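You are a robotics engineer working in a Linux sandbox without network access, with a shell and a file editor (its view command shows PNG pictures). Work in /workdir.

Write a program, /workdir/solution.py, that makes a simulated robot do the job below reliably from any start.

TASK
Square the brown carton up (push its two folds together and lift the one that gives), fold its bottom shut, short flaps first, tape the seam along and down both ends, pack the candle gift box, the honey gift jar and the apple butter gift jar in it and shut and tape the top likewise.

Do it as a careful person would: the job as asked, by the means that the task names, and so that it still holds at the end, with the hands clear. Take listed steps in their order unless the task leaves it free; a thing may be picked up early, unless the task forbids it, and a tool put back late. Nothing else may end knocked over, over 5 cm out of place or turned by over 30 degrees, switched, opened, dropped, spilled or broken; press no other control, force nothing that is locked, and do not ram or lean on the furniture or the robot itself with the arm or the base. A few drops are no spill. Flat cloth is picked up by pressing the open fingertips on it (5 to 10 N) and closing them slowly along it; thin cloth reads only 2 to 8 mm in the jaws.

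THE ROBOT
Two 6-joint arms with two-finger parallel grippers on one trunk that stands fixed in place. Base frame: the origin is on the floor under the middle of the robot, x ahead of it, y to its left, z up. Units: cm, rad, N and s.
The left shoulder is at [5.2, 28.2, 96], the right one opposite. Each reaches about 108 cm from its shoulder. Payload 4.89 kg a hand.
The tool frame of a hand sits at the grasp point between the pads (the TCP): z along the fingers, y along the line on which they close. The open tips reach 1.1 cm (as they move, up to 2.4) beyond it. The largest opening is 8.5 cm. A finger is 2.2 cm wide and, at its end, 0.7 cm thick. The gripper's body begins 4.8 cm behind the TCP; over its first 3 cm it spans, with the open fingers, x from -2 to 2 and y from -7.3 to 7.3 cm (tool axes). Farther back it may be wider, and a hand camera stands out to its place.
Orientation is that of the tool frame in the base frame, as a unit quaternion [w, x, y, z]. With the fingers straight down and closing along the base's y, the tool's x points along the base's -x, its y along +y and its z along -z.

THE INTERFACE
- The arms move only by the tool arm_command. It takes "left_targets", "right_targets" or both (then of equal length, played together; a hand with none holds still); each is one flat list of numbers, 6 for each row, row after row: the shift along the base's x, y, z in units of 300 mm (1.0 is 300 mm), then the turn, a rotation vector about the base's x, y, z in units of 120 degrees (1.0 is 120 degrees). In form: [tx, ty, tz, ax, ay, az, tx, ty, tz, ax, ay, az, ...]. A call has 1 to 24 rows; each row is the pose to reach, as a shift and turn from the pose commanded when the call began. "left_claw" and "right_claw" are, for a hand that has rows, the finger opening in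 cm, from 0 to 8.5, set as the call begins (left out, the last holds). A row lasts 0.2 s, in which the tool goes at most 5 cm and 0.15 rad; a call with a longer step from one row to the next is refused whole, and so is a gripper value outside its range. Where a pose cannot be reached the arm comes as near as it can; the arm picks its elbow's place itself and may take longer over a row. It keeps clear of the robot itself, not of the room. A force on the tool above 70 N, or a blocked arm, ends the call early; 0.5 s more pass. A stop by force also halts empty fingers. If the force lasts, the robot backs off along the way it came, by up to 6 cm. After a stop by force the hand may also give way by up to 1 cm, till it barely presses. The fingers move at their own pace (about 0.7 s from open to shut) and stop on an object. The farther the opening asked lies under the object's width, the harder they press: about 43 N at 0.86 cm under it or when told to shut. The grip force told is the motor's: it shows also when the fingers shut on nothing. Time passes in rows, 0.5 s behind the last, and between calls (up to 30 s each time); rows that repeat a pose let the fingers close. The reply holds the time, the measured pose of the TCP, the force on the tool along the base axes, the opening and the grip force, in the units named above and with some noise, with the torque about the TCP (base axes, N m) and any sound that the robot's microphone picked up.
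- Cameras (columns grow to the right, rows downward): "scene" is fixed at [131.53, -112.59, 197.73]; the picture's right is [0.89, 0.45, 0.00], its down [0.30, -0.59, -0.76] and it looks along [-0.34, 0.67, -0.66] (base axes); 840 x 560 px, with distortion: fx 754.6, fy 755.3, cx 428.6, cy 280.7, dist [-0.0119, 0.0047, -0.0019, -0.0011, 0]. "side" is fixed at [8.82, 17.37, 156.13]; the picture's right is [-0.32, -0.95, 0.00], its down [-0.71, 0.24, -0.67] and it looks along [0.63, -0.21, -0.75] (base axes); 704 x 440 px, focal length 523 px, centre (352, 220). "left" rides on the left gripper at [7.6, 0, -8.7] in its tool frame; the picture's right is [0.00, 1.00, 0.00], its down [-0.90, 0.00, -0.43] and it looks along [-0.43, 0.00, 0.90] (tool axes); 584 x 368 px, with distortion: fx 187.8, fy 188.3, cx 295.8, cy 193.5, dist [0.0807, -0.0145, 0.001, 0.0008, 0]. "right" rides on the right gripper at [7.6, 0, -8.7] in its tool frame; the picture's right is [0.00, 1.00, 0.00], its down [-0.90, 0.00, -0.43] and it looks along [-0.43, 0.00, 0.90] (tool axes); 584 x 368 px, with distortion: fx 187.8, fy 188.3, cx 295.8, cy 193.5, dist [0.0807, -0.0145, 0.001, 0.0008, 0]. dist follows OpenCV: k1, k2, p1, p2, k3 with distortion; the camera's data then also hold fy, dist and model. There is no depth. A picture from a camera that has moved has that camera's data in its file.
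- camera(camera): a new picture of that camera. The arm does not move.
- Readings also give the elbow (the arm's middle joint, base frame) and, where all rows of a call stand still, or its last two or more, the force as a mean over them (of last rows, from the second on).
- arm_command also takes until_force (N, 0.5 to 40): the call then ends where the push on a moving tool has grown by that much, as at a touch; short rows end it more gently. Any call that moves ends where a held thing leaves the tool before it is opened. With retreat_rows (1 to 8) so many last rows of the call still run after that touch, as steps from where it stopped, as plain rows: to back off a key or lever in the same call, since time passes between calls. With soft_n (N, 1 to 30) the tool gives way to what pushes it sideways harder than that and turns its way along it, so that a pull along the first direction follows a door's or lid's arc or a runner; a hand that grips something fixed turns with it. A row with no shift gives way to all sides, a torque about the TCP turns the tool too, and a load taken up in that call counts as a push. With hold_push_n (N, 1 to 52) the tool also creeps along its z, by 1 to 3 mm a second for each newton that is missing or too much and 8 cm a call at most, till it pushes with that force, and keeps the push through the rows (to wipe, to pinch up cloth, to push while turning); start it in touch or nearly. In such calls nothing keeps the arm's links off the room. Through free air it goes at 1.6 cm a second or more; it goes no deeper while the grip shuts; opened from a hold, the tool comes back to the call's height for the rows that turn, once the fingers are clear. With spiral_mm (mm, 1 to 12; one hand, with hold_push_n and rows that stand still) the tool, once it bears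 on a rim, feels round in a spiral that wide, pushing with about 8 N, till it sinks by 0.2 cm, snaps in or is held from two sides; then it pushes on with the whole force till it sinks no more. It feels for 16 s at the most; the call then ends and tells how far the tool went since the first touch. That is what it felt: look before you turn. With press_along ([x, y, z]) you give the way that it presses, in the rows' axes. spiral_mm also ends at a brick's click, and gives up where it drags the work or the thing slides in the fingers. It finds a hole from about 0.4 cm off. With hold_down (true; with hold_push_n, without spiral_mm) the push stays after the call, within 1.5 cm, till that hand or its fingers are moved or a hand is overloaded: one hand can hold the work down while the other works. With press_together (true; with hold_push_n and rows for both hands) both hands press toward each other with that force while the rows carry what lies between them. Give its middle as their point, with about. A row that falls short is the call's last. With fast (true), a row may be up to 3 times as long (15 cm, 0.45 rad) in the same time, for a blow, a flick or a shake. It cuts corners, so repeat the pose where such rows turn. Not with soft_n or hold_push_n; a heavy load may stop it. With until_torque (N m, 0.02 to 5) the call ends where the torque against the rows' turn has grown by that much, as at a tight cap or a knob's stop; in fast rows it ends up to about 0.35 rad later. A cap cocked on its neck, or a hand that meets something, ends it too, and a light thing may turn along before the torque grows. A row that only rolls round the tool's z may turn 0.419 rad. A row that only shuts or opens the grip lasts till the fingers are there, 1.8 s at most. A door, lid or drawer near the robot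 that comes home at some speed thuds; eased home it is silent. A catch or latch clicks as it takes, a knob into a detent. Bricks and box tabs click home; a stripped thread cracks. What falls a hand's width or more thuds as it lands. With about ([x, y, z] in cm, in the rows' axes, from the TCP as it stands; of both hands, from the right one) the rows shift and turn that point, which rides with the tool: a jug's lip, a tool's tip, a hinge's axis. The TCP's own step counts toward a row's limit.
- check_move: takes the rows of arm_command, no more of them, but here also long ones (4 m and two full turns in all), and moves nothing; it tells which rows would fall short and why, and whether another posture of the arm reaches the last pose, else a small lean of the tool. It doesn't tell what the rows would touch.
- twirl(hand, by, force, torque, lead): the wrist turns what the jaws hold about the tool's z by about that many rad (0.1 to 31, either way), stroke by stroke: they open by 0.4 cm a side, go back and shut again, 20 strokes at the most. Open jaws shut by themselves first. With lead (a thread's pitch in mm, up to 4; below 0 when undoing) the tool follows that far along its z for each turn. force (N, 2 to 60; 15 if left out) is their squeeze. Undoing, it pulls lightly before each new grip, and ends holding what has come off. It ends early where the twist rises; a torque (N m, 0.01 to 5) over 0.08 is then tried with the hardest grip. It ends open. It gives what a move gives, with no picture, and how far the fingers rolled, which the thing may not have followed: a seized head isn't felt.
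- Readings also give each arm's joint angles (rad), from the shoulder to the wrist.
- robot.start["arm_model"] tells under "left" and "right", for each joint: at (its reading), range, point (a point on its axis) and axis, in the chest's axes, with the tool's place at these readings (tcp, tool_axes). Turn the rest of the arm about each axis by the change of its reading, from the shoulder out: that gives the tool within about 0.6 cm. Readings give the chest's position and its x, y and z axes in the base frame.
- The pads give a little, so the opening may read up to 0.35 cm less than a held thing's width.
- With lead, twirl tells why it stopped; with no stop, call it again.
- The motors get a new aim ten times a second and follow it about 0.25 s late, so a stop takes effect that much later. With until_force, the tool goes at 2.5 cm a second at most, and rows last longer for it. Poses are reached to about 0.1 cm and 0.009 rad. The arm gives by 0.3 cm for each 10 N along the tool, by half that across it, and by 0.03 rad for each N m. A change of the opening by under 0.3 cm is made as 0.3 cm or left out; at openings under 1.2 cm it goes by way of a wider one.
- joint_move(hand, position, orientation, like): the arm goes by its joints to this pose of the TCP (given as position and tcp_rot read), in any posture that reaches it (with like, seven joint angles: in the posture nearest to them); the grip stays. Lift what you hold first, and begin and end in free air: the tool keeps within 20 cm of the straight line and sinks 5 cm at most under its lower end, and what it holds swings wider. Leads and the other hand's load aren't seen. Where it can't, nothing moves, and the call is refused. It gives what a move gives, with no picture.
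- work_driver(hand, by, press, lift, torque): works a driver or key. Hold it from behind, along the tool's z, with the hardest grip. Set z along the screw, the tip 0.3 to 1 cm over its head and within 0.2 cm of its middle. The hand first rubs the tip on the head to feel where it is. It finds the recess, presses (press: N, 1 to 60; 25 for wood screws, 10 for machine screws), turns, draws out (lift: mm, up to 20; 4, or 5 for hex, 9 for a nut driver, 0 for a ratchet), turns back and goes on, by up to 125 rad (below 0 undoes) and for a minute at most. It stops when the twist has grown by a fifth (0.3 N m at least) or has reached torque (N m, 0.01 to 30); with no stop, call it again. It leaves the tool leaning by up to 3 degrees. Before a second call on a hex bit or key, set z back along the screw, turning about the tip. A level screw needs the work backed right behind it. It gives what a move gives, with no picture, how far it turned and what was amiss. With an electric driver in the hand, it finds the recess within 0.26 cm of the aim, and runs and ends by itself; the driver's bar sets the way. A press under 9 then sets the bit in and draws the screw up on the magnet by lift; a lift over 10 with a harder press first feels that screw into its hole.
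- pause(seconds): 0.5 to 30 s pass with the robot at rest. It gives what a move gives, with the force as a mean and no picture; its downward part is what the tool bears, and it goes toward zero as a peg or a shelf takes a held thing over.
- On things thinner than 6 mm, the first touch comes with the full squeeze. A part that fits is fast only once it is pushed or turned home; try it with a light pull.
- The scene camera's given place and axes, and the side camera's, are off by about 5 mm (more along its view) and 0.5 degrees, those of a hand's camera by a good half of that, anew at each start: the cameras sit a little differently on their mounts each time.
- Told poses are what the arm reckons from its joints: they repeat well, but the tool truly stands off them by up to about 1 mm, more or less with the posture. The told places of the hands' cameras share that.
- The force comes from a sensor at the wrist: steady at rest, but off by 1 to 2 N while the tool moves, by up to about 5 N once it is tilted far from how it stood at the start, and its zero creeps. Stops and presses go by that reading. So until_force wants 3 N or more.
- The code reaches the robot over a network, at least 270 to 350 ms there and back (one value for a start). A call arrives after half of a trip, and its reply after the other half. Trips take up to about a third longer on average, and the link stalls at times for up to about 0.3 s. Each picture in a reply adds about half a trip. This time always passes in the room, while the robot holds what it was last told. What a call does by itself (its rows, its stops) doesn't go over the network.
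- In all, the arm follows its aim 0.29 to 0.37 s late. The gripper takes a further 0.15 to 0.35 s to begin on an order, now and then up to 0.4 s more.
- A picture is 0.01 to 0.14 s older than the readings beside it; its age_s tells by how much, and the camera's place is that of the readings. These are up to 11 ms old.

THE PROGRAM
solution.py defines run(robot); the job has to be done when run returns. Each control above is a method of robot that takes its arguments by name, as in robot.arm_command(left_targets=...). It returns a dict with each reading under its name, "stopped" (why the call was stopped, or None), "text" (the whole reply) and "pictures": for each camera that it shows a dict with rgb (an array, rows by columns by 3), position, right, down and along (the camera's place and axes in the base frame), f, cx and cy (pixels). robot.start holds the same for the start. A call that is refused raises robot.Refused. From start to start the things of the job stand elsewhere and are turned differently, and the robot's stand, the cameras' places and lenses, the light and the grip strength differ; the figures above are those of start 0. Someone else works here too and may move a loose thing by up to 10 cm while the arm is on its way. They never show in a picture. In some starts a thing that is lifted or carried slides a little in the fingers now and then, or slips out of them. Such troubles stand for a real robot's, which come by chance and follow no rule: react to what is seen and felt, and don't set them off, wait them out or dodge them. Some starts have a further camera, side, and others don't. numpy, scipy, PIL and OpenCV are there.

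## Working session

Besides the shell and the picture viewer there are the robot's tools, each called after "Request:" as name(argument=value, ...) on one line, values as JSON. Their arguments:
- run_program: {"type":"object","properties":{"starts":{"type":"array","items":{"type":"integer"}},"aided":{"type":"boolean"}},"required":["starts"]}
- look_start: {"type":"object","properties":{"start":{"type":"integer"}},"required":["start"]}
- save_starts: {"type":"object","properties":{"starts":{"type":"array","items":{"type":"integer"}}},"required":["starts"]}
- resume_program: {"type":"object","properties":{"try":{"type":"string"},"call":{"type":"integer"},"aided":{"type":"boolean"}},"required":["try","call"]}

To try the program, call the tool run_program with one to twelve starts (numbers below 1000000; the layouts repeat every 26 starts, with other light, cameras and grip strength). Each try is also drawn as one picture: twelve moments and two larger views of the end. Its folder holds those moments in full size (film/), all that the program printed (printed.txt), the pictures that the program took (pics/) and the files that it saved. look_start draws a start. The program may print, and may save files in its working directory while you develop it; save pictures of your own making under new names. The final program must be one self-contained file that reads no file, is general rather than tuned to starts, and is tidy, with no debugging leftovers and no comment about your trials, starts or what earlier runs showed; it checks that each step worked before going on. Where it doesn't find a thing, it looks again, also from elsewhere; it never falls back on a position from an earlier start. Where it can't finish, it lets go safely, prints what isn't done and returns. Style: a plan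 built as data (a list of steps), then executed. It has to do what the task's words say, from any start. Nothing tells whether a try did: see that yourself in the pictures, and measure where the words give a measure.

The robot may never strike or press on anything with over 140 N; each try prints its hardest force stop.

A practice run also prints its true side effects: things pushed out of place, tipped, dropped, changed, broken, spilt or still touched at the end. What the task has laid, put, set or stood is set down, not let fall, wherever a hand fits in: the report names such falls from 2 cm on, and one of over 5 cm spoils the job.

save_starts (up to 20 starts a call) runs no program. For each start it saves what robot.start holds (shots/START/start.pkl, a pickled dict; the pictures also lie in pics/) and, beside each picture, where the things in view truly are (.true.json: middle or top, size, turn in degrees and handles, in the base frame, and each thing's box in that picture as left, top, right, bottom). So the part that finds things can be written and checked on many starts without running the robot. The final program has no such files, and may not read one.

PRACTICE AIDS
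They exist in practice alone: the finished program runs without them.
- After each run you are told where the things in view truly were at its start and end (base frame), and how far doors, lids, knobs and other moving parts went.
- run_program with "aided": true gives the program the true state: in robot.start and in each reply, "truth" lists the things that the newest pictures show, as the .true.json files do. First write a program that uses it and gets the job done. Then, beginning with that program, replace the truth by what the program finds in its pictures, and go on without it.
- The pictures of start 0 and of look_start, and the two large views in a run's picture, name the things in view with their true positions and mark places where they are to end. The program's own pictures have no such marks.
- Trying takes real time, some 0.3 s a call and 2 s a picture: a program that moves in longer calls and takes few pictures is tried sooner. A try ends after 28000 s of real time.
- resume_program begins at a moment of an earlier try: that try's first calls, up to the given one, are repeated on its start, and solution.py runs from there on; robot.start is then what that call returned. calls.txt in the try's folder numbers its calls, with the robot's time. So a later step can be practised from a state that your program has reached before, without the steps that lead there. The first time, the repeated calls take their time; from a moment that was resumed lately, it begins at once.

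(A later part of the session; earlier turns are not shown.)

View /workdir/tmp/a.png

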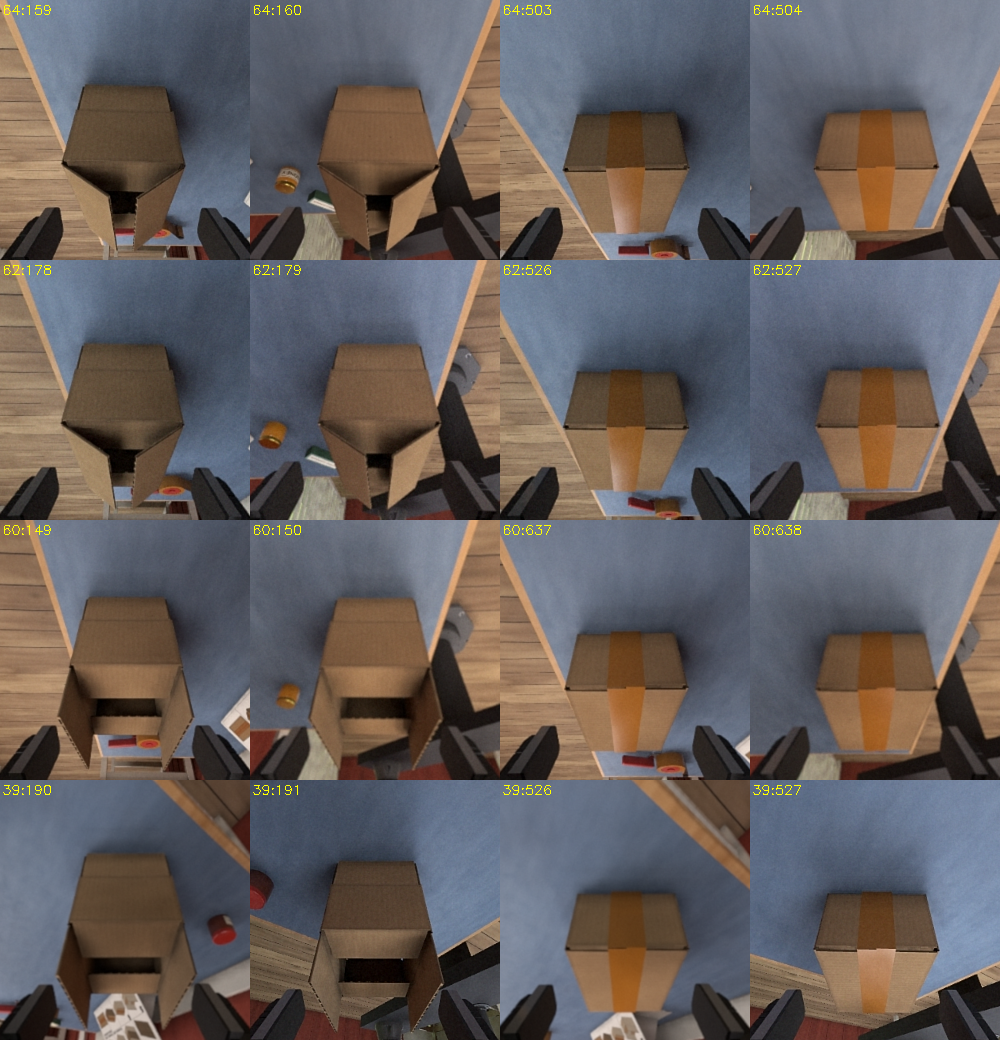

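```bash
cd /workdir; ls; wc src/*; cat dev/b.sh; cat src/1_base.py src/2_arms.py
```

```text
dev
pics
runs
shots
solution.py
src
src_053
src_071
start0
tmp
   154    560   4128 src/1_base.py
   318   2085  16140 src/2_arms.py
   272   1825  14906 src/3_sight.py
    94    527   4996 src/4_bench.py
   158    950   8278 src/5_eyes.py
   266   1829  14281 src/6_poses.py
   195   1133  10735 src/7_carton.py
   166   1057   9260 src/8a_gifts.py
   433   2567  21808 src/8b_gun.py
    66    290   3274 src/9_plan.py
  2122  12823 107806 total
#!/bin/bash
# b.sh ['{opt}' [experiment file]] -> solution.py with spy (dev); b.sh final -> plain
cd /workdir; cat src/[0-9]*.py > tmp/sol.py; cat tmp/sol.py > solution.py
if [ "$1" != final ]; then echo "OPT = ${1:-{\}}" >> solution.py; cat dev/spy.py >> solution.py; fi
if [ -n "$2" ]; then cat dev/$2 >> solution.py; fi
python3 -c "import ast;ast.parse(open('/workdir/solution.py').read())"
"""Makes up a flat carton, tapes its bottom, packs three gifts in it and tapes its top.

Lengths are in cm and forces in N. Angles are in degrees, but for joint angles and the size of rows (rad).
"""
import copy
import itertools
import math
import re
from collections import namedtuple
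from functools import partial

import cv2
import numpy as np
from scipy.optimize import minimize
from scipy.spatial.transform import Rotation

HANDS = ('left', 'right')
UP = np.array([0.0, 0.0, 1.0])
TABLE = 74.0

# The carton: half its inside length and width, the height of its walls, the length of its flaps, its board.
HALF_LENGTH, HALF_WIDTH, WALL, FLAP, BOARD = 11.0, 7.5, 11.1, 7.5, 0.35
HALF_TUBE = WALL / 2 + FLAP
HALF_FLAT = HALF_LENGTH + HALF_WIDTH + 0.1
END = HALF_LENGTH + BOARD
SIDE = HALF_WIDTH + BOARD


class Trouble(Exception):
    """Something did not work; the step may be tried again."""


class Jammed(Trouble):
    """Flaps have caught on something."""


class Slipped(Trouble):
    """What a hand held has moved in its fingers or left them."""


# ---------------------------------------------------------------- geometry

Pose = namedtuple('Pose', 'p R')


def vec(*parts):
    return np.array(parts, float)


def norm(v):
    return float(np.linalg.norm(v))


def unit(v):
    return v / norm(v)


def cos(angle):
    return math.cos(math.radians(angle))


def sin(angle):
    return math.sin(math.radians(angle))


def wrap(angle, period=360.0):
    return (angle + period / 2) % period - period / 2


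def heading(yaw):
    return vec(cos(yaw), sin(yaw), 0)


def bearing(v):
    return math.degrees(math.atan2(v[1], v[0]))


def cross(a, b):
    return vec(a[1] * b[2] - a[2] * b[1], a[2] * b[0] - a[0] * b[2], a[0] * b[1] - a[1] * b[0])


def spin(axis, angle):
    return Rotation.from_rotvec(axis * math.radians(angle)).as_matrix()


def twist(before, after):
    """The rotation vector that takes one orientation to the other."""
    return Rotation.from_matrix(after @ before.T).as_rotvec()


def frame(z, x):
    """The orientation with this z axis and its x axis as near to x as can be."""
    z = unit(z)
    x = unit(x - z * (x @ z))
    return np.column_stack([x, cross(z, x), z])


def moved(pose, shift):
    return Pose(pose.p + shift, pose.R)


def lifted(poses, height):
    return {hand: moved(pose, UP * height) for hand, pose in poses.items()}


def ramp(value, low, high):
    return np.clip((value - low) / (high - low), 0, 1)


def climb(score, state, scales, limits, stride, finest):
    """Changes one number of the state at a time, in ever finer strides, for as long as the score grows."""
    best = score(state)
    while stride >= finest:
        before = best
        for index, sign in itertools.product(range(len(state)), (1, -1)):
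            while True:
                trial = state.copy()
                trial[index] += sign * stride * scales[index]
                value = score(trial) if limits[index][0] <= trial[index] <= limits[index][1] else -math.inf
                if value <= best + 1e-5:
                    break
                state, best = trial, value
        if best < before + 1e-3:
            stride /= 2
    return state


class Spot:
    """A place on the table with a heading: u runs along it, v to its left."""

    def __init__(self, x, y, yaw=0.0):
        self.p, self.yaw = vec(x, y, TABLE), yaw
        self.u, self.v = heading(yaw), heading(yaw + 90)
        self.axes = np.array([self.u, self.v, UP])

    def at(self, u=0.0, v=0.0, z=0.0):
        return self.p + vec(u, v, z) @ self.axes

    def world(self, points):
        return self.p + np.asarray(points) @ self.axes

    def local(self, points):
        return (points - self.p) @ self.axes.T

    def step(self, u=0.0, v=0.0, yaw=0.0):
        return Spot(*self.at(u, v)[:2], self.yaw + yaw)

    def toward(self, other, share):
        return Spot(*(self.p + (other.p - self.p) * share)[:2], self.yaw + wrap(other.yaw - self.yaw) * share)

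    def near(self, other, distance, angle=180.0):
        return norm(other.p - self.p) <= distance and abs(wrap(other.yaw - self.yaw)) <= angle


# ---------------------------------------------------------------- a model of the arms

SHOULDER = vec(6, -42, 96)
UPPER_ARM, FOREARM, WRIST_ASIDE, WRIST_AHEAD, TOOL = 42.5, 39.2, 13.4, 10.0, 24.2
FINGER_REACH = 109.0
JOINT_RANGE = np.array([[-2.96, 2.96], [-1.65, 1.95], [-1.0, 2.86], [-1.15, 4.76], [0.15, 2.96], [-3.05, 3.05]])
MIRROR = {'right': np.eye(3), 'left': np.diag([1.0, -1.0, 1.0])}
EYE = vec(7.6, 0, -8.7)
ARM_BALLS = 18
HAND_BALLS = np.array([(0, 0, -25.7, 4.5), (0, 0, -20, 4.3), (0, 0, -15, 4.0), (0, 0, -11, 4.0), (7.8, 0, -9.5, 2.6),
                       (-4, 0, -10, 2.6), (0, 4.5, -5.5, 2.6), (0, -4.5, -5.5, 2.6), (0, 3, 0, 2.0), (0, -3, 0, 2.0)])


def tip_reach(opening):
    """How far the fingertips stand beyond the TCP."""
    return float(np.interp(opening, [0, 3, 5, 7, 8.5], [2.4, 2.3, 2.05, 1.6, 1.1]))


def touching(point, normal, R, opening):
    """The pose in which the fingertips just touch a surface at this point."""
    facing = R.T @ normal
    clear = 1.1 * abs(facing[0]) + (opening / 2 + 0.7) * abs(facing[1])
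    return Pose(point - R[:, 2] * tip_reach(opening) + normal * clear, R)


def joints(hand, pose):
    """The joint angles for a pose (the left arm as the right one's mirror image) and the room left, in cm."""
    mirror = MIRROR[hand]
    x, z = mirror @ pose.R[:, 0], mirror @ pose.R[:, 2]
    wrist = mirror @ pose.p - TOOL * z - SHOULDER
    pan = math.atan2(wrist[1], wrist[0]) - math.asin(min(1.0, WRIST_ASIDE / math.hypot(wrist[0], wrist[1])))
    ahead, beside = vec(math.cos(pan), math.sin(pan), 0), vec(-math.sin(pan), math.cos(pan), 0)
    pitch = math.atan2(-(z @ ahead), -z[2])
    link = ahead * math.cos(pitch) - UP * math.sin(pitch)
    out, high = (wrist - WRIST_AHEAD * link) @ ahead, wrist[2] - WRIST_AHEAD * link[2]
    span = math.hypot(out, high)
    elbow = math.acos(max(-1.0, min(1.0, (span ** 2 - UPPER_ARM ** 2 - FOREARM ** 2) / (2 * UPPER_ARM * FOREARM))))
    lift = math.atan2(out, high) - math.atan2(FOREARM * math.sin(elbow), UPPER_ARM + FOREARM * math.cos(elbow))
    q = vec(pan, lift, elbow, (lift + elbow - pitch + 1.33) % math.tau - 1.33,
            math.acos(max(-1.0, min(1.0, z @ beside))), math.atan2(cross(x, link) @ z, -link @ x))
    to_limit = min((q - JOINT_RANGE[:, 0]).min(), (JOINT_RANGE[:, 1] - q).min())
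    return q, min(UPPER_ARM + FOREARM - span, 25 * to_limit)


def room(hand, *poses):
    return min(joints(hand, pose)[1] for pose in poses)


def body(hand, q, load=()):
    """The tool's pose at these joint angles, and balls (x, y, z, radius) that cover the arm, hand and load."""
    ahead, beside = vec(math.cos(q[0]), math.sin(q[0]), 0), vec(-math.sin(q[0]), math.cos(q[0]), 0)
    pitch = q[1] + q[2] - q[3]
    link = ahead * math.cos(pitch) - UP * math.sin(pitch)
    elbow = SHOULDER + UPPER_ARM * (ahead * math.sin(q[1]) + UP * math.cos(q[1]))
    wrist = elbow + FOREARM * (ahead * math.sin(q[1] + q[2]) + UP * math.cos(q[1] + q[2]))
    z = beside * math.cos(q[4]) - math.sin(q[4]) * (ahead * math.sin(pitch) + UP * math.cos(pitch))
    x = -link * math.cos(q[5]) - cross(z, link) * math.sin(q[5])
    mirror = MIRROR[hand]
    pose = Pose(mirror @ (wrist + WRIST_AHEAD * link + WRIST_ASIDE * beside + TOOL * z), frame(mirror @ z, mirror @ x))
    arm = [(*(SHOULDER + (elbow - SHOULDER) * k + 13.8 * beside), 6.2) for k in (0, 0.25, 0.5, 0.75, 1.0)]
    arm += [(*point, 6.2) for point in (SHOULDER, elbow, elbow + 6 * beside)]
    arm += [(*(elbow + (wrist - elbow) * k + 0.7 * beside), 4.5) for k in (0.2, 0.36, 0.52, 0.68, 0.84)]
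    arm += [(*(wrist + k * beside), 4.5) for k in (-1.5, 4, 9)]
    arm += [(*(wrist + WRIST_ASIDE * beside + k * link), 4.5) for k in (-1.5, 4)]
    arm, tool = np.array(arm), np.array([*HAND_BALLS, *load])
    arm[:, :3] = arm[:, :3] @ mirror
    tool[:, :3] = pose.p + tool[:, :3] @ pose.R.T
    return pose, np.vstack([arm, tool])


def arm_gap(one, other):
    """The room between two arms' balls, beyond what the robot keeps free by itself."""
    distance = np.linalg.norm(one[:, None, :3] - other[None, :, :3], axis=2)
    return float((distance - one[:, None, 3] - other[None, :, 3]).min()) - 3.0


def within_reach(hand, pose):
    """The pose, drawn in toward the shoulder as far as is needed to reach it."""
    inward = unit((MIRROR[hand] @ SHOULDER - pose.p) * vec(1, 1, 0))
    for distance in range(0, 40, 2):
        if joints(hand, moved(pose, inward * distance))[0][2] > 0.35:
            break
    return moved(pose, inward * distance)


def outward(hand, point):
    """The level direction in which this arm points when it reaches for the point."""
    offset = MIRROR[hand] @ point - SHOULDER
    return MIRROR[hand] @ heading(bearing(offset) - math.degrees(math.asin(min(1.0, WRIST_ASIDE / norm(offset[:2])))))


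def leaning(direction, tilt):
    """Fingers down but tilted toward a direction, with the camera on the opposite side."""
    return frame(direction * sin(tilt) - UP * cos(tilt), -direction * cos(tilt) - UP * sin(tilt))


def camera_over(R):
    """The same fingers with the camera on the other side."""
    return R @ np.diag([-1.0, -1.0, 1.0])


def aside(hand, turn=0.0):
    """Where a hand waits that has nothing to do: before its shoulder, or turned outward from there."""
    place = SHOULDER + 49 * heading(-turn) + UP * 12
    return Pose(MIRROR[hand] @ place, leaning(MIRROR[hand] @ heading(-turn), 0))


def overlook(hand, point, distance):
    """A pose from which the hand's camera sees the point from above, clear of the fingers."""
    direction = outward(hand, point)
    for tilt in range(0, 51, 5):
        R = leaning(direction, tilt)
        pose = Pose(point - (R[:, 2] - 0.1 * R[:, 0]) * distance - R @ EYE, R)
        if room(hand, pose) > 2:
            break
    return within_reach(hand, pose)


# ---------------------------------------------------------------- moving the arms

def between(start, goal, count):
    turn = twist(start.R, goal.R)
    return [Pose(start.p + (goal.p - start.p) * k / count, Rotation.from_rotvec(turn * k / count).as_matrix() @ start.R)
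            for k in range(1, count + 1)]


def rows_needed(start, goal, step, turn):
    return max(1, math.ceil(norm(goal.p - start.p) / step - 1e-6), math.ceil(norm(twist(start.R, goal.R)) / turn - 1e-6))


class Arms:
    """Both arms, with the poses that they were last told to take."""

    def __init__(self, robot, bench):
        self.robot, self.bench, self.reply = robot, bench, robot.start
        self.aim = {hand: self.pose(hand) for hand in HANDS}
        self.held, self.load = dict.fromkeys(HANDS), dict.fromkeys(HANDS, ())
        self.heard, self.lost = '', {}

    def pose(self, hand):
        w, x, y, z = self.reply[hand + '_tcp_rot']
        return Pose(vec(*self.reply[hand + '_position']), Rotation.from_quat([x, y, z, w]).as_matrix())

    def force(self, hand):
        return vec(*self.reply[hand + '_contact_force'])

    def opening(self, hand):
        return self.reply[hand + '_grip_width']

    def holds(self, hand):
        return self.opening(hand) > 1.2 and self.reply[hand + '_grip_force'] > 3

    def take_reply(self, reply):
        self.reply = reply
        self.heard += ' '.join(re.findall(r'heard:.*', reply['text']))
        for hand in HANDS:
            if self.held[hand] and not self.holds(hand):
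                kind = self.held[hand]
                self.lose(hand, kind)
                raise Slipped(f'the {kind.name} has slipped from the {hand} hand')

    def lose(self, hand, kind):
        """Keeps which hand lost a thing and where, until it is taken again."""
        self.held[hand], self.load[hand] = None, ()
        self.lost[kind.name] = hand, Spot(*self.pose(hand).p[:2]).p

    def wait(self, seconds):
        self.take_reply(self.robot.pause(seconds=seconds))

    def play(self, paths, claws=None, until=None):
        """Plays rows of poses, as many for each hand. Tells whether a touch of `until` newtons ended them."""
        count, done = len(next(iter(paths.values()))), 0
        extras = {hand + '_claw': float(opening) for hand, opening in (claws or {}).items()}
        while done < count:
            call = dict(extras, until_force=until) if until else dict(extras)
            for hand, path in paths.items():
                start = self.aim[hand]
                call[hand + '_targets'] = [float(x) for pose in path[done:done + 24]
                                           for x in (*(pose.p - start.p) / 30, *twist(start.R, pose.R) * 3 / math.tau)]
            try:
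                reply = self.robot.arm_command(**call)
            except self.robot.Refused as refusal:
                raise Trouble(f'a move was refused: {refusal}')
            self.reply, extras = reply, {}
            stopped, short = reply['stopped'], 'out of reach' in reply['text']
            self.aim.update({hand: path[done:done + 24][-1] for hand, path in paths.items()})
            self.aim.update({hand: self.pose(hand) for hand in (HANDS if stopped else paths if short else ())})
            self.take_reply(reply)
            if stopped and until and 'force on the tool changed' in stopped:
                return True
            if stopped and 'left the tool' not in stopped:
                raise Trouble(f'an arm was stopped: {stopped}')
            if stopped:
                done += max(int(re.search(r'row (\d+)', stopped)[1]) - 1, 0)
            else:
                done += 24
                if short and any(norm(self.aim[hand].p - path[:done][-1].p) > 0.7 for hand, path in paths.items()):
                    raise Trouble('a pose was out of reach')
        return False

    def move(self, *stations, step=3.0, turn=0.12, claws=None, until=None):
        """Goes on straight lines through stations, each with a pose for one hand or both; gently with a thing in hand."""
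        last = {hand: self.aim[hand] for hand in stations[0]}
        paths = {hand: [] for hand in last}
        if any(self.held[hand] for hand in last):
            step, turn = min(step, 1.5), min(turn, 0.06)
        for station in stations:
            count = max(rows_needed(last[hand], station[hand], step, turn) for hand in last)
            for hand in last:
                paths[hand] += between(last[hand], station[hand], count)
            last = station
        return self.play(paths, claws, until)

    def shift(self, hand, by, **options):
        return self.move({hand: moved(self.aim[hand], by)}, **options)

    def feel(self, hand, by, force=4.0):
        """Goes slowly until the hand touches something, and tells where that was."""
        if not self.shift(hand, by, step=0.3, until=force):
            raise Trouble(f'the {hand} hand did not meet what it felt for')
        return self.aim[hand].p

    def approach(self, *stations):
        """Goes where nothing should be in the way, and stops if something is."""
        if self.move(*stations, step=0.5, turn=0.04, until=7.0):
            raise Trouble('a hand met something on its way')

    def grip(self, hand, kind, opening, width, load):
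        """Shuts the fingers on a thing of this width; the load is given as balls in the tool's frame."""
        self.play({hand: [self.aim[hand]] * 4}, {hand: opening})
        if not self.holds(hand) or abs(self.opening(hand) - width) > 0.7:
            self.lose(hand, kind)
            self.release(hand, 8.5)
            raise Trouble(f'the {hand} hand did not get hold of the {kind.name}')
        self.held[hand], self.load[hand] = kind, load
        self.lost.pop(kind.name, None)
        self.bench.note(kind.name, None)

    def release(self, hand, opening):
        self.held[hand], self.load[hand] = None, ()
        self.play({hand: [self.aim[hand]] * 3}, {hand: opening})

    def headroom(self, hand, pose):
        return self.bench.headroom(body(hand, joints(hand, pose)[0], self.load[hand])[1])

    def raised(self, hand, pose):
        """The pose, as much higher as is needed to keep the arm off what is on the table."""
        choices = [pose, *(within_reach(hand, moved(pose, UP * height)) for height in range(3, 31, 3))]
        return next((choice for choice in choices if self.headroom(hand, choice) > 0), choices[-1])

    def back_off(self, hand):
        """Lifts a hand clear of whatever it was at."""
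        pose = self.aim[hand]
        if self.held[hand] and self.headroom(hand, pose) > 1.5:
            return
        if pose.p[2] < TABLE + 32:
            self.move({hand: within_reach(hand, moved(pose, UP * min(TABLE + 32 - pose.p[2], 12)))}, step=1.5)

    def swing(self, hand, goal, opening, turn=0.12):
        """Goes by the joints, which turns the wrist whichever way its limits allow."""
        start, end = joints(hand, self.aim[hand])[0], joints(hand, goal)[0]
        self.move(*({hand: body(hand, q)[0]} for q in np.linspace(start, end, 12)[1:-1]), {hand: goal},
                  turn=turn, claws={hand: opening})

    def route(self, goals, level, order):
        """Joint angles, row by row, that lead to the goals by way of the given height."""
        now = {hand: joints(hand, self.aim[hand])[0] for hand in HANDS}
        legs = {}
        for hand, goal in goals.items():
            high = [within_reach(hand, moved(pose, UP * (level - pose.p[2]))) if pose.p[2] < level else pose
                    for pose in (self.aim[hand], goal)]
            legs[hand] = [joints(hand, pose)[0] for pose in (*high, goal)]
        steps = [(0, HANDS)] + [(1, hands) for hands in order] + [(2, HANDS)]
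        rows = []
        for leg, hands in steps:
            target = {hand: legs[hand][leg] if hand in hands and hand in goals else now[hand] for hand in HANDS}
            count = math.ceil(max(np.abs((target[hand] - now[hand]) * (3, 2.5, 1.5, 1, 1, 0.8)).max() for hand in HANDS) / 0.1)
            rows += [{hand: now[hand] + (target[hand] - now[hand]) * k / count for hand in HANDS} for k in range(1, count + 1)]
            now = target
        return rows

    def clearance(self, row, hands):
        """The room between the arms, and between those of these hands and what is on the table."""
        balls = {hand: body(hand, row[hand], self.load[hand])[1] for hand in HANDS}
        return vec(arm_gap(*balls.values()), min(self.bench.headroom(balls[hand]) for hand in hands))

    def free_route(self, goals):
        """The lowest route that leaves enough room, or failing that the roomiest; None if even that is too tight."""
        first, last = (self.clearance({hand: joints(hand, poses.get(hand, self.aim[hand]))[0] for hand in HANDS}, goals)
                       for poses in ({}, goals))
        if last[0] < -1.5:
            return None
        wanted = np.minimum(np.minimum(first, last) - 0.3, 3.0)
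        orders = [[HANDS], [['left'], ['right']], [['right'], ['left']]] if len(goals) == 2 else [[HANDS]]
        best = -math.inf, None
        for level, order in itertools.product((0, 14, 22, 30, 38, 46), orders):
            rows = self.route(goals, TABLE + level, order)
            clear = np.min([last, *(self.clearance(row, goals) for row in rows[::2])], axis=0)
            if (clear >= wanted).all():
                return rows
            best = max(best, ((clear - np.minimum(wanted, 0)).min(), rows), key=lambda choice: choice[0])
        return best[1] if best[0] > -1 else None

    def travel(self, goals, claws=None):
        """Takes one hand or both to poses in free air, round the other arm and over what is on the table."""
        if min(room(hand, goal) for hand, goal in goals.items()) < 0:
            raise Trouble('a pose is out of reach')
        for goals in (goals, *({hand: goals.get(hand, aside(hand, turn)) for hand in HANDS} for turn in (0, 40))):
            rows = self.free_route(goals)
            if rows is not None:
                break
        else:
            raise Trouble('there is no free way for the arms')
        self.move(*({hand: body(hand, row[hand])[0] for hand in goals} for row in rows[:-1]), goals, goals,
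                  step=4.5, turn=0.14, claws=claws)
        self.aim.update({hand: self.pose(hand) for hand in goals})
```

```bash
cd /workdir; cat src/3_sight.py src/4_bench.py
```

```text
# ---------------------------------------------------------------- seeing

TABLE_COLOUR = vec(103, 114, 135)
Part = namedtuple('Part', 'look points')
Kind = namedtuple('Kind', 'name shape period least extras bounds', defaults=((), ()))
Match = namedtuple('Match', 'kind spot extras score sound')

# How much a pixel of each colour speaks for or against its belonging to a thing.
LOOKS = {
    'carton': {'card': 1, 'amber': 1, 'table': -1},
    'candles': {'green': 1, 'table': -1, 'amber': -0.5, 'red': -0.5},
    'label': {'pale': 1, 'table': -1},
    'honey': {'amber': 1, 'gleam': 1, 'table': -1, 'green': -0.5},
    'apple butter': {'red': 1, 'table': -1, 'green': -0.5, 'card': -0.3},
    'red plastic': {'red': 1, 'table': -1, 'card': -0.5, 'amber': -0.3},
    'tape': {'amber': 1, 'table': -0.5, 'card': -0.5, 'red': 0.3},
    'held tape': {'amber': 1, 'table': -0.5, 'card': -0.3, 'red': -0.3},
    'shaded tape': {'amber': 1, 'card': 0.4, 'table': -1},
}


def colour_classes(rgb):
    """For each colour that matters, how surely each pixel has it. The table top serves as the white balance."""
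    pixels = rgb.astype(np.float32) + 4
    sample = pixels[::4, ::4].reshape(-1, 3)
    sample = sample[(sample[:, 2] > 1.1 * sample[:, 0]) & (sample[:, 1] > 40) & (sample[:, 1] < 215)]
    if len(sample) > 300:
        gain = TABLE_COLOUR / np.median(sample, axis=0)
        pixels *= np.clip(gain / gain[1], 0.9, 1.1).astype(np.float32)
    r, b = np.log(pixels[..., 0] / pixels[..., 1]), np.log(pixels[..., 2] / pixels[..., 1])
    lit = ramp(pixels.max(axis=2), 25, 50)
    red = ramp(r + 0.5 * np.minimum(b, 0), 0.22, 0.42) * lit
    amber = ramp(-b, 0.48, 0.64) * ramp(r, -0.08, -0.02) * (1 - red) * lit
    return {'red': red, 'amber': amber,
            'card': ramp(r - b, 0.2, 0.42) * ramp(r, 0.05, 0.13) * np.clip(1 - red - amber, 0, 1) * lit,
            'green': ramp(-r, 0.06, 0.16) * ramp(-b, -0.02, 0.1) * lit,
            'table': ramp(b - r, 0.0, 0.18) * ramp(b, 0.02, 0.08) * ramp(r, -0.27, -0.21) * ramp(-r, -0.08, 0.0) * lit,
            'pale': ramp(pixels.min(axis=2), 120, 160) * ramp(r - b, 0.0, 0.06) * ramp(b - r, -0.4, -0.3),
            'gleam': ramp(pixels[..., :2].min(axis=2), 205, 235) * ramp(-b, 0.12, 0.25) * (1 - amber),
            'blueness': b, 'light': pixels.mean(axis=2)}


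class View:
    """A picture, freed of its lens's distortion and sorted into colours."""

    def __init__(self, picture, bench, trust=1.0):
        self.eye, self.bench, self.trust = vec(*picture['position']), bench, trust
        self.axes = np.array([picture['right'], picture['down'], picture['along']], float)
        self.focal, self.centre = vec(picture['f'], picture.get('fy', picture['f'])), vec(picture['cx'], picture['cy'])
        lens = np.array([[self.focal[0], 0, self.centre[0]], [0, self.focal[1], self.centre[1]], [0, 0, 1]])
        rgb = cv2.undistort(np.ascontiguousarray(picture['rgb']), lens, vec(*picture.get('dist', [0] * 5)))
        self.colours, self.size, self.evidences = colour_classes(rgb), vec(*rgb.shape[1::-1]), {}

    def blanked(self, things):
        """The view without the colours of the pixels that these things cover."""
        shown = np.ones(self.colours['light'].shape, np.uint8)
        for pixels in map(self.project, things):
            pixels = pixels[np.abs(pixels).max(axis=1) < 3000]
            if len(pixels):
                cv2.fillConvexPoly(shown, cv2.convexHull(pixels.astype(np.int32)), 0)
        view = copy.copy(self)
        view.colours, view.evidences = {name: layer * shown for name, layer in self.colours.items()}, {}
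        return view

    def project(self, points):
        """Pixel places of points; those behind the camera land far outside the picture."""
        seen = (points - self.eye) @ self.axes.T
        return np.where(seen[..., 2:] > 1, seen[..., :2] / np.maximum(seen[..., 2:], 1) * self.focal + self.centre, -1e5)

    def on_level(self, pixels, z):
        """Where the rays through pixels meet a level plane; those that never do land far away."""
        rays = ((pixels - self.centre) / self.focal) @ self.axes[:2] + self.axes[2]
        return self.eye + rays * ((z - self.eye[2]) / np.minimum(rays[..., 2:], -1e-3))

    def sample(self, layer, points):
        """A layer of the picture, read at a grid of points."""
        pixels = self.project(points).astype(np.float32)
        return cv2.remap(layer, pixels[..., 0], pixels[..., 1], cv2.INTER_LINEAR)

    def evidence(self, look):
        """Each pixel's vote. Brown counts for the carton only where the table, not the floor, lies behind it."""
        if look not in self.evidences:
            votes = sum(weight * self.colours[colour] for colour, weight in LOOKS[look].items())
            if look == 'carton':
                pixels = np.dstack(np.meshgrid(np.arange(self.size[0]), np.arange(self.size[1])))
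                votes = np.where(self.bench.read(self.bench.plain, self.on_level(pixels, TABLE)), votes, np.minimum(votes, 0))
            self.evidences[look] = votes.astype(np.float32)
        return self.evidences[look]

    def outline(self, parts, border=2):
        """For each look of a shape: the pixels that it covers, and the votes there."""
        parts = [part for part in parts if part.look in LOOKS]
        corners = [self.project(part.points) for part in parts]
        if min(c.min() for c in corners) < -3000 or max(c.max() for c in corners) > 3000:
            return []
        low = np.maximum(np.vstack(corners).min(axis=0) - border, 0).astype(int)
        high = np.minimum(np.vstack(corners).max(axis=0) + border + 1, self.size).astype(int)
        if (high - low).min() < 4:
            return []
        masks = {}
        for part, points in zip(parts, corners):
            mask = masks.setdefault(part.look, np.zeros((high - low)[::-1], np.uint8))
            cv2.fillConvexPoly(mask, cv2.convexHull(np.round((points - low) * 16).astype(np.int32)), 255, cv2.LINE_AA, 4)
        return [(mask.astype(np.float32) / 255, self.evidence(look)[low[1]:high[1], low[0]:high[0]])
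                for look, mask in masks.items()]


def placed(shape, spot, extras=()):
    return [Part(part.look, spot.world(part.points)) for part in shape(*extras)]


def extent(match):
    return np.vstack([part.points for part in placed(match.kind.shape, match.spot, match.extras)])


def agreement(view, parts):
    """The shares of an outline that speak for it and against it, how much of its colour lies just outside, and its area."""
    depth = (parts[0].points.mean(axis=0) - view.eye) @ view.axes[2]
    width = int(np.clip(1.5 * view.focal[0] / max(depth, 1), 3, 25))
    layers = view.outline(parts, width + 1)
    area = sum(mask.sum() for mask, _ in layers)
    if area < 20:
        return vec(0, 0, 0, 0)
    whole = np.maximum.reduce([mask for mask, _ in layers])
    rim = cv2.dilate(whole, np.ones((2 * width + 1,) * 2, np.uint8)) - cv2.dilate(whole, np.ones((3, 3), np.uint8))
    return vec(sum((mask * np.maximum(votes, 0)).sum() for mask, votes in layers) / area,
               sum((mask * np.maximum(-votes, 0)).sum() for mask, votes in layers) / area,
               (rim * np.maximum(layers[0][1], 0)).sum() / (rim.sum() + 1e-6), area * (depth / view.focal[0]) ** 2)


def judge(views, kind, spot, extras):
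    """How well a thing at this spot agrees with the views; those in which the spot is hidden count little."""
    parts = placed(kind.shape, spot, extras)
    shares = np.array([agreement(view, parts) for view in views])
    weights = [view.trust * min(1.0, 2 * share[:2].sum()) ** 2 + 1e-6 for view, share in zip(views, shares)]
    filled, missing, spilled, _ = np.average(shares, 0, weights)
    explained = sum(view.trust * share[3] * (share[0] - share[1] - share[2]) for view, share in zip(views, shares))
    return Match(kind, spot, extras, explained, filled - missing - spilled > max(kind.least, 0.45 * filled))


def fit(views, kind, spot, extras=None, stride=2.0, finest=0.06):
    """Slides, turns and adjusts a shape until its outline lies best on what the views show."""
    extras = kind.extras if extras is None else extras
    areas = [sum(mask.sum() for mask, _ in view.outline(placed(kind.shape, spot, extras))) for view in views]
    used = [(view, view.trust / area) for view, area in zip(views, areas) if area > 20]

    def score(state):
        parts = placed(kind.shape, spot.step(*state[:3]), state[3:])
        return sum(weight * float((mask * votes).sum()) for view, weight in used for mask, votes in view.outline(parts))

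    limits = [(-15, 15), (-15, 15), (-90, 90) if kind.period else (0, 0), *kind.bounds]
    state = climb(score, vec(0, 0, 0, *extras), (1, 1, 4, *[8] * len(extras)), limits, stride, finest)
    return judge(views, kind, spot.step(*state[:3]), tuple(state[3:]))


def best_of(matches):
    return max(matches, key=lambda match: (match.sound, match.score))


def search(views, kind, free, yaw=0.0):
    """The best fit of a thing anywhere on the free cells of the table, turned by half its period at the most."""
    def rank(match):
        return bool(bench.read(free & (bench.inset > -2), extent(match).mean(axis=0))), match.sound, match.score

    bench, parts = views[0].bench, kind.shape(*kind.extras)
    overhang = np.ptp(np.vstack([part.points for part in parts])[:, 0]) / 4
    allowed = free & (bench.inset > np.where(bench.ground < 0, -overhang, -2))
    centres = [part.points.mean(axis=0) for part in parts[:2] if part.look == parts[0].look]
    cells = Bench.CELLS + UP * centres[0][2]
    votes = sum(view.trust * view.sample(np.maximum(view.evidence(parts[0].look), 0), cells) for view in views)
    votes = cv2.GaussianBlur(votes * allowed, (0, 0), np.ptp(parts[0].points, axis=0)[:2].min() / 3)
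    rough = []
    for _ in range(5):
        peak = cells[np.unravel_index(votes.argmax(), votes.shape)]
        votes[np.linalg.norm(cells - peak, axis=2) < 6] = 0
        for centre in centres:
            seeds = [Spot(*peak[:2], yaw + wrap(turn, kind.period or 360)).step(*-centre[:2]) for turn in range(0, kind.period or 1, 12)]
            rough.append(fit(views, kind, max(seeds, key=lambda seed: judge(views, kind, seed, kind.extras).score), finest=0.9))
    best = max(rough, key=rank)
    match = fit(views, kind, best.spot, best.extras, stride=1.0)
    return match._replace(sound=all(rank(match)[:2]))


# ---------------------------------------------------------------- the shapes of the things

def block(us, vs, zs):
    return np.array(list(itertools.product(us, vs, zs)), float)


def drum(u, v, radius, zs):
    return np.array([(u + radius * cos(a), v + radius * sin(a), z) for a in range(0, 360, 20) for z in zs])


def rigid(*parts):
    return lambda: parts


def tube_shape(angle):
    """The carton lying on a long wall, its end walls at this angle to the table."""
    base = block((-END, END), (-HALF_TUBE, HALF_TUBE), (0,))
    return [Part('carton', np.vstack([base, base + vec(2 * HALF_WIDTH * cos(angle), 0, 2 * HALF_WIDTH * sin(angle) + 2 * BOARD)]))]


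def standing_shape(hinge, short_left, short_right, long_near, long_far):
    """The carton standing, with the upper flaps hinged at this height and folded inward by these angles."""
    parts = [Part('carton', block((-END, END), (-SIDE, SIDE), (0.4, hinge)))]
    for sign, short, long in ((-1, short_left, long_near), (1, short_right, long_far)):
        parts.append(Part('carton', np.vstack([block((sign * (END - r * sin(short)),), (-7.3, 7.3), (hinge - 0.3 + r * cos(short),))
                                               for r in (0, FLAP)])))
        parts.append(Part('carton', np.vstack([block((-10.9, 10.9), (sign * (SIDE - r * sin(long)),), (hinge + r * cos(long),))
                                               for r in (0, FLAP)])))
    return parts


def standing_carton(hinge):
    return Kind('carton', partial(standing_shape, hinge), 180, 0.33, (0, 0, 0, 0), [(-70, 90)] * 4)


# The heights of the upper hinges of the standing carton.
BOTTOM_HINGE, TOP_HINGE = 18.45, 11.2
FLAT = Kind('carton', rigid(Part('carton', block((-HALF_FLAT, HALF_FLAT), (-HALF_TUBE, HALF_TUBE), (0, 1.0)))), 180, 0.45)
TUBE = Kind('carton', tube_shape, 180, 0.33, (85,), [(2, 105)])
LYING = Kind('carton', rigid(Part('carton', block((-END, END), (-HALF_TUBE, WALL / 2 + BOARD), (0, 2 * SIDE)))), 180, 0.3)
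BOTTOM_UP, UPRIGHT = standing_carton(BOTTOM_HINGE), standing_carton(TOP_HINGE)

JAR_RADIUS, JAR_HEIGHT = 2.65, 6.0
JAR = drum(0, 0, JAR_RADIUS, (0.3, JAR_HEIGHT))
CANDLES = Kind('candle gift box', rigid(Part('candles', block((-6, 6), (-2.4, 2.4), (0, 3.2))),
                                        Part('label', block((-5, 5), (-1.5, 1.5), (3.2,)))), 180, 0.18)
HONEY = Kind('honey gift jar', rigid(Part('honey', JAR)), 0, 0.18)
APPLE_BUTTER = Kind('apple butter gift jar', rigid(Part('apple butter', JAR)), 0, 0.18)


def landings(kind):
    """The ways in which a gift may lie after a fall: a jar also on its side."""
    lying = kind.shape()[0]._replace(points=JAR[:, ::-1] + (-JAR_HEIGHT / 2 - 0.15, 0, JAR_RADIUS))
    return [kind] if kind is CANDLES else [kind, kind._replace(shape=rigid(lying), period=180)]


# The tape gun: its x runs from the middle of the handle toward the roller, its z away from its side plate.
GUN_HALF_WIDTH, ROLL, ROLLER, ROLLER_RADIUS = 2.9, vec(12.7, 2.9, 0), vec(23.35, -3.45, 0), 1.25
HUB = Part('red plastic', drum(*ROLL[:2], 3.8, (2.4,)))
HANDLE = Part('red plastic', block((-6.2, 6.9), (-1.0, 1.0), (-1.6, 1.6)))
TAPE = Part('tape', drum(*ROLL[:2], 5.65, (-2.4, 2.4)))
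NOSE = Part('unseen', drum(*ROLLER[:2], 1.3, (-GUN_HALF_WIDTH, GUN_HALF_WIDTH)))


def gun_rest(roll, pitch):
    """The gun's frame over its spot, when it is rolled about its handle and its front is raised."""
    R = spin(vec(0, -1, 0), pitch) @ spin(vec(1, 0, 0), roll)
    lowest = min((part.points @ R[2]).min() for part in (HANDLE, TAPE, NOSE))
    return Pose(vec(ROLL[0] - ROLL @ R[0], 0, -lowest), R)


def resting_gun(rest, least, *parts):
    """The gun on the table, with the parts that are in sight then."""
    return Kind('tape gun', rigid(*(Part(part.look, rest.p + part.points @ rest.R.T) for part in parts)), 360, least)


def beside_plate(part):
    return part.points[part.points[:, 1] > ROLL[1]] * vec(1, 1, -1)


ON_PLATE, ON_NOSE = gun_rest(0, 0), gun_rest(-90, -51.6)
GUN = resting_gun(ON_PLATE, 0.33, HUB, HANDLE, TAPE, NOSE)
GUN_PLATE_UP = resting_gun(gun_rest(180, 0), 0.25, HANDLE._replace(points=np.minimum(HANDLE.points, 4.5)),
                           HUB._replace(points=beside_plate(HUB)), Part('shaded tape', beside_plate(TAPE)), NOSE)
GUN_ON_EDGE = resting_gun(gun_rest(-90, 23), 0.25, HANDLE, TAPE, NOSE._replace(look='shaded tape'))
GUN_ON_NOSE = resting_gun(ON_NOSE, 0.25, HANDLE, TAPE, NOSE._replace(look='shaded tape'))
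GUNS = (GUN, GUN_PLATE_UP, GUN_ON_EDGE, GUN_ON_NOSE)


# ---------------------------------------------------------------- the table and what stands on it

def disc(radius):
    return cv2.getStructuringElement(cv2.MORPH_ELLIPSE, (2 * round(radius) + 1,) * 2)


def depth_inside(mask):
    return cv2.distanceTransform(mask.astype(np.uint8), cv2.DIST_L2, 5)


class Bench:
    """A map of the table in cells of 1 cm, with the height of everything known to stand on it."""
    CORNER = vec(-40, -160)
    CELLS = np.dstack([*np.meshgrid(np.arange(230) + CORNER[0], np.arange(290) + CORNER[1]), np.full((290, 230), TABLE)])
    NEAR = np.linalg.norm(CELLS[..., :2], axis=2) < 140
    TALL = 28.0

    def __init__(self):
        self.top = self.plain = np.zeros(self.CELLS.shape[:2], bool)
        self.inset = self.bare = np.zeros(self.top.shape, np.float32)
        self.ground = np.zeros(self.top.shape, np.float32)
        self.things, self.roofs = {}, {}

    def read(self, layer, points):
        cells = np.clip(np.round(points[..., :2] - self.CORNER), 0, vec(*layer.shape[::-1]) - 1).astype(int)
        return layer[cells[..., 1], cells[..., 0]]

    def footprint(self, points):
        mask = np.zeros(self.top.shape, np.uint8)
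        cv2.fillConvexPoly(mask, cv2.convexHull(np.round(points[:, :2] - self.CORNER).astype(np.int32)), 1)
        return mask.astype(bool)

    def find_top(self, views):
        """Takes the outline of the table from the large stretches of its colour."""
        def votes(colour):
            return sum(view.trust * view.sample(view.colours[colour], self.CELLS) for view in views)

        self.bare = votes('table')
        seen = (self.bare > np.maximum(0.25, 0.6 * (votes('card') + votes('red')))).astype(np.uint8)
        _, labels, stats, _ = cv2.connectedComponentsWithStats(cv2.morphologyEx(seen, cv2.MORPH_OPEN, disc(3)))
        large = 1 + np.flatnonzero(stats[1:, cv2.CC_STAT_AREA] > 700)
        if not len(large):
            raise Trouble('the table is not in sight')
        self.top = self.footprint(self.CELLS[np.isin(labels, large)])
        self.inset = depth_inside(self.top) - depth_inside(~self.top)
        self.plain = self.inset > 1

    def slope_over(self, points):
        """The heights of an unknown thing that covers these points: it rises steeply from its edge before the robot."""
        corners = cv2.approxPolyDP(cv2.convexHull(points[:, :2].astype(np.float32)), 1.5, True)[:, 0]
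        inward = (np.roll(corners, -1, axis=0) - corners) @ np.array([[0, 1], [-1, 0]])
        front = np.argmax(np.linalg.norm(inward, axis=1) * ((inward * corners).sum(axis=1) > 0))
        depth = (self.CELLS[..., :2] - corners[front]) @ unit(inward[front])
        return np.where(self.footprint(points), np.maximum(2 + 2 * depth, 2), -40)

    def find_obstacles(self):
        """Whatever hides the table and is none of the job's things counts as tall, and so does all behind the table."""
        hidden = (self.inset > 1) & (self.bare < 0.25)
        for points in self.things.values():
            hidden &= depth_inside(~self.footprint(points)) > 4
        count, labels = cv2.connectedComponents(cv2.morphologyEx(hidden.astype(np.uint8), cv2.MORPH_OPEN, disc(2)))
        behind = np.any([self.read(self.top, self.CELLS * share) for share in np.linspace(0.3, 1, 36)], axis=0)
        behind = cv2.morphologyEx((behind & (self.inset <= 1)).astype(np.uint8), cv2.MORPH_OPEN, disc(3)) > 0
        slopes = [self.slope_over(self.CELLS[labels == label]) for label in range(1, count)]
        self.ground = np.minimum(np.max([np.where(behind, 2 + 2 * depth_inside(behind), -40), *slopes], axis=0), self.TALL)
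        self.plain = (self.inset > 1) & (depth_inside(labels == 0) > 1)
        self.roofs = {}

    def note(self, name, points):
        """Keeps where a thing is, by points that span it; with no points, forgets it."""
        self.things.pop(name, None)
        if points is not None:
            self.things[name] = points
        self.roofs = {}

    def heights(self, without=()):
        heights = np.where((self.inset > -3) & ('table' not in without), np.maximum(self.ground, 0), self.ground).astype(np.float32)
        for name, points in self.things.items():
            if name not in without:
                heights[self.footprint(points)] = points[:, 2].max() - TABLE
        return heights

    def headroom(self, balls, without=()):
        """The least room between these balls and anything under or beside them."""
        if without not in self.roofs:
            heights = self.heights(without)
            self.roofs[without] = np.array([cv2.dilate(heights, disc(radius)) for radius in range(0, 13, 2)])
        radii = np.arange(0, 13, 2)[:, None]
        roofs = np.array([self.read(roof, balls) for roof in self.roofs[without]])
        above = balls[:, 2] - TABLE - roofs
        distance = np.hypot(np.maximum(radii - 1, 0), np.maximum(above, 0)) + np.minimum(above, 0) * (radii == 0)
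        return float((distance.min(axis=0) - balls[:, 3]).min())
```

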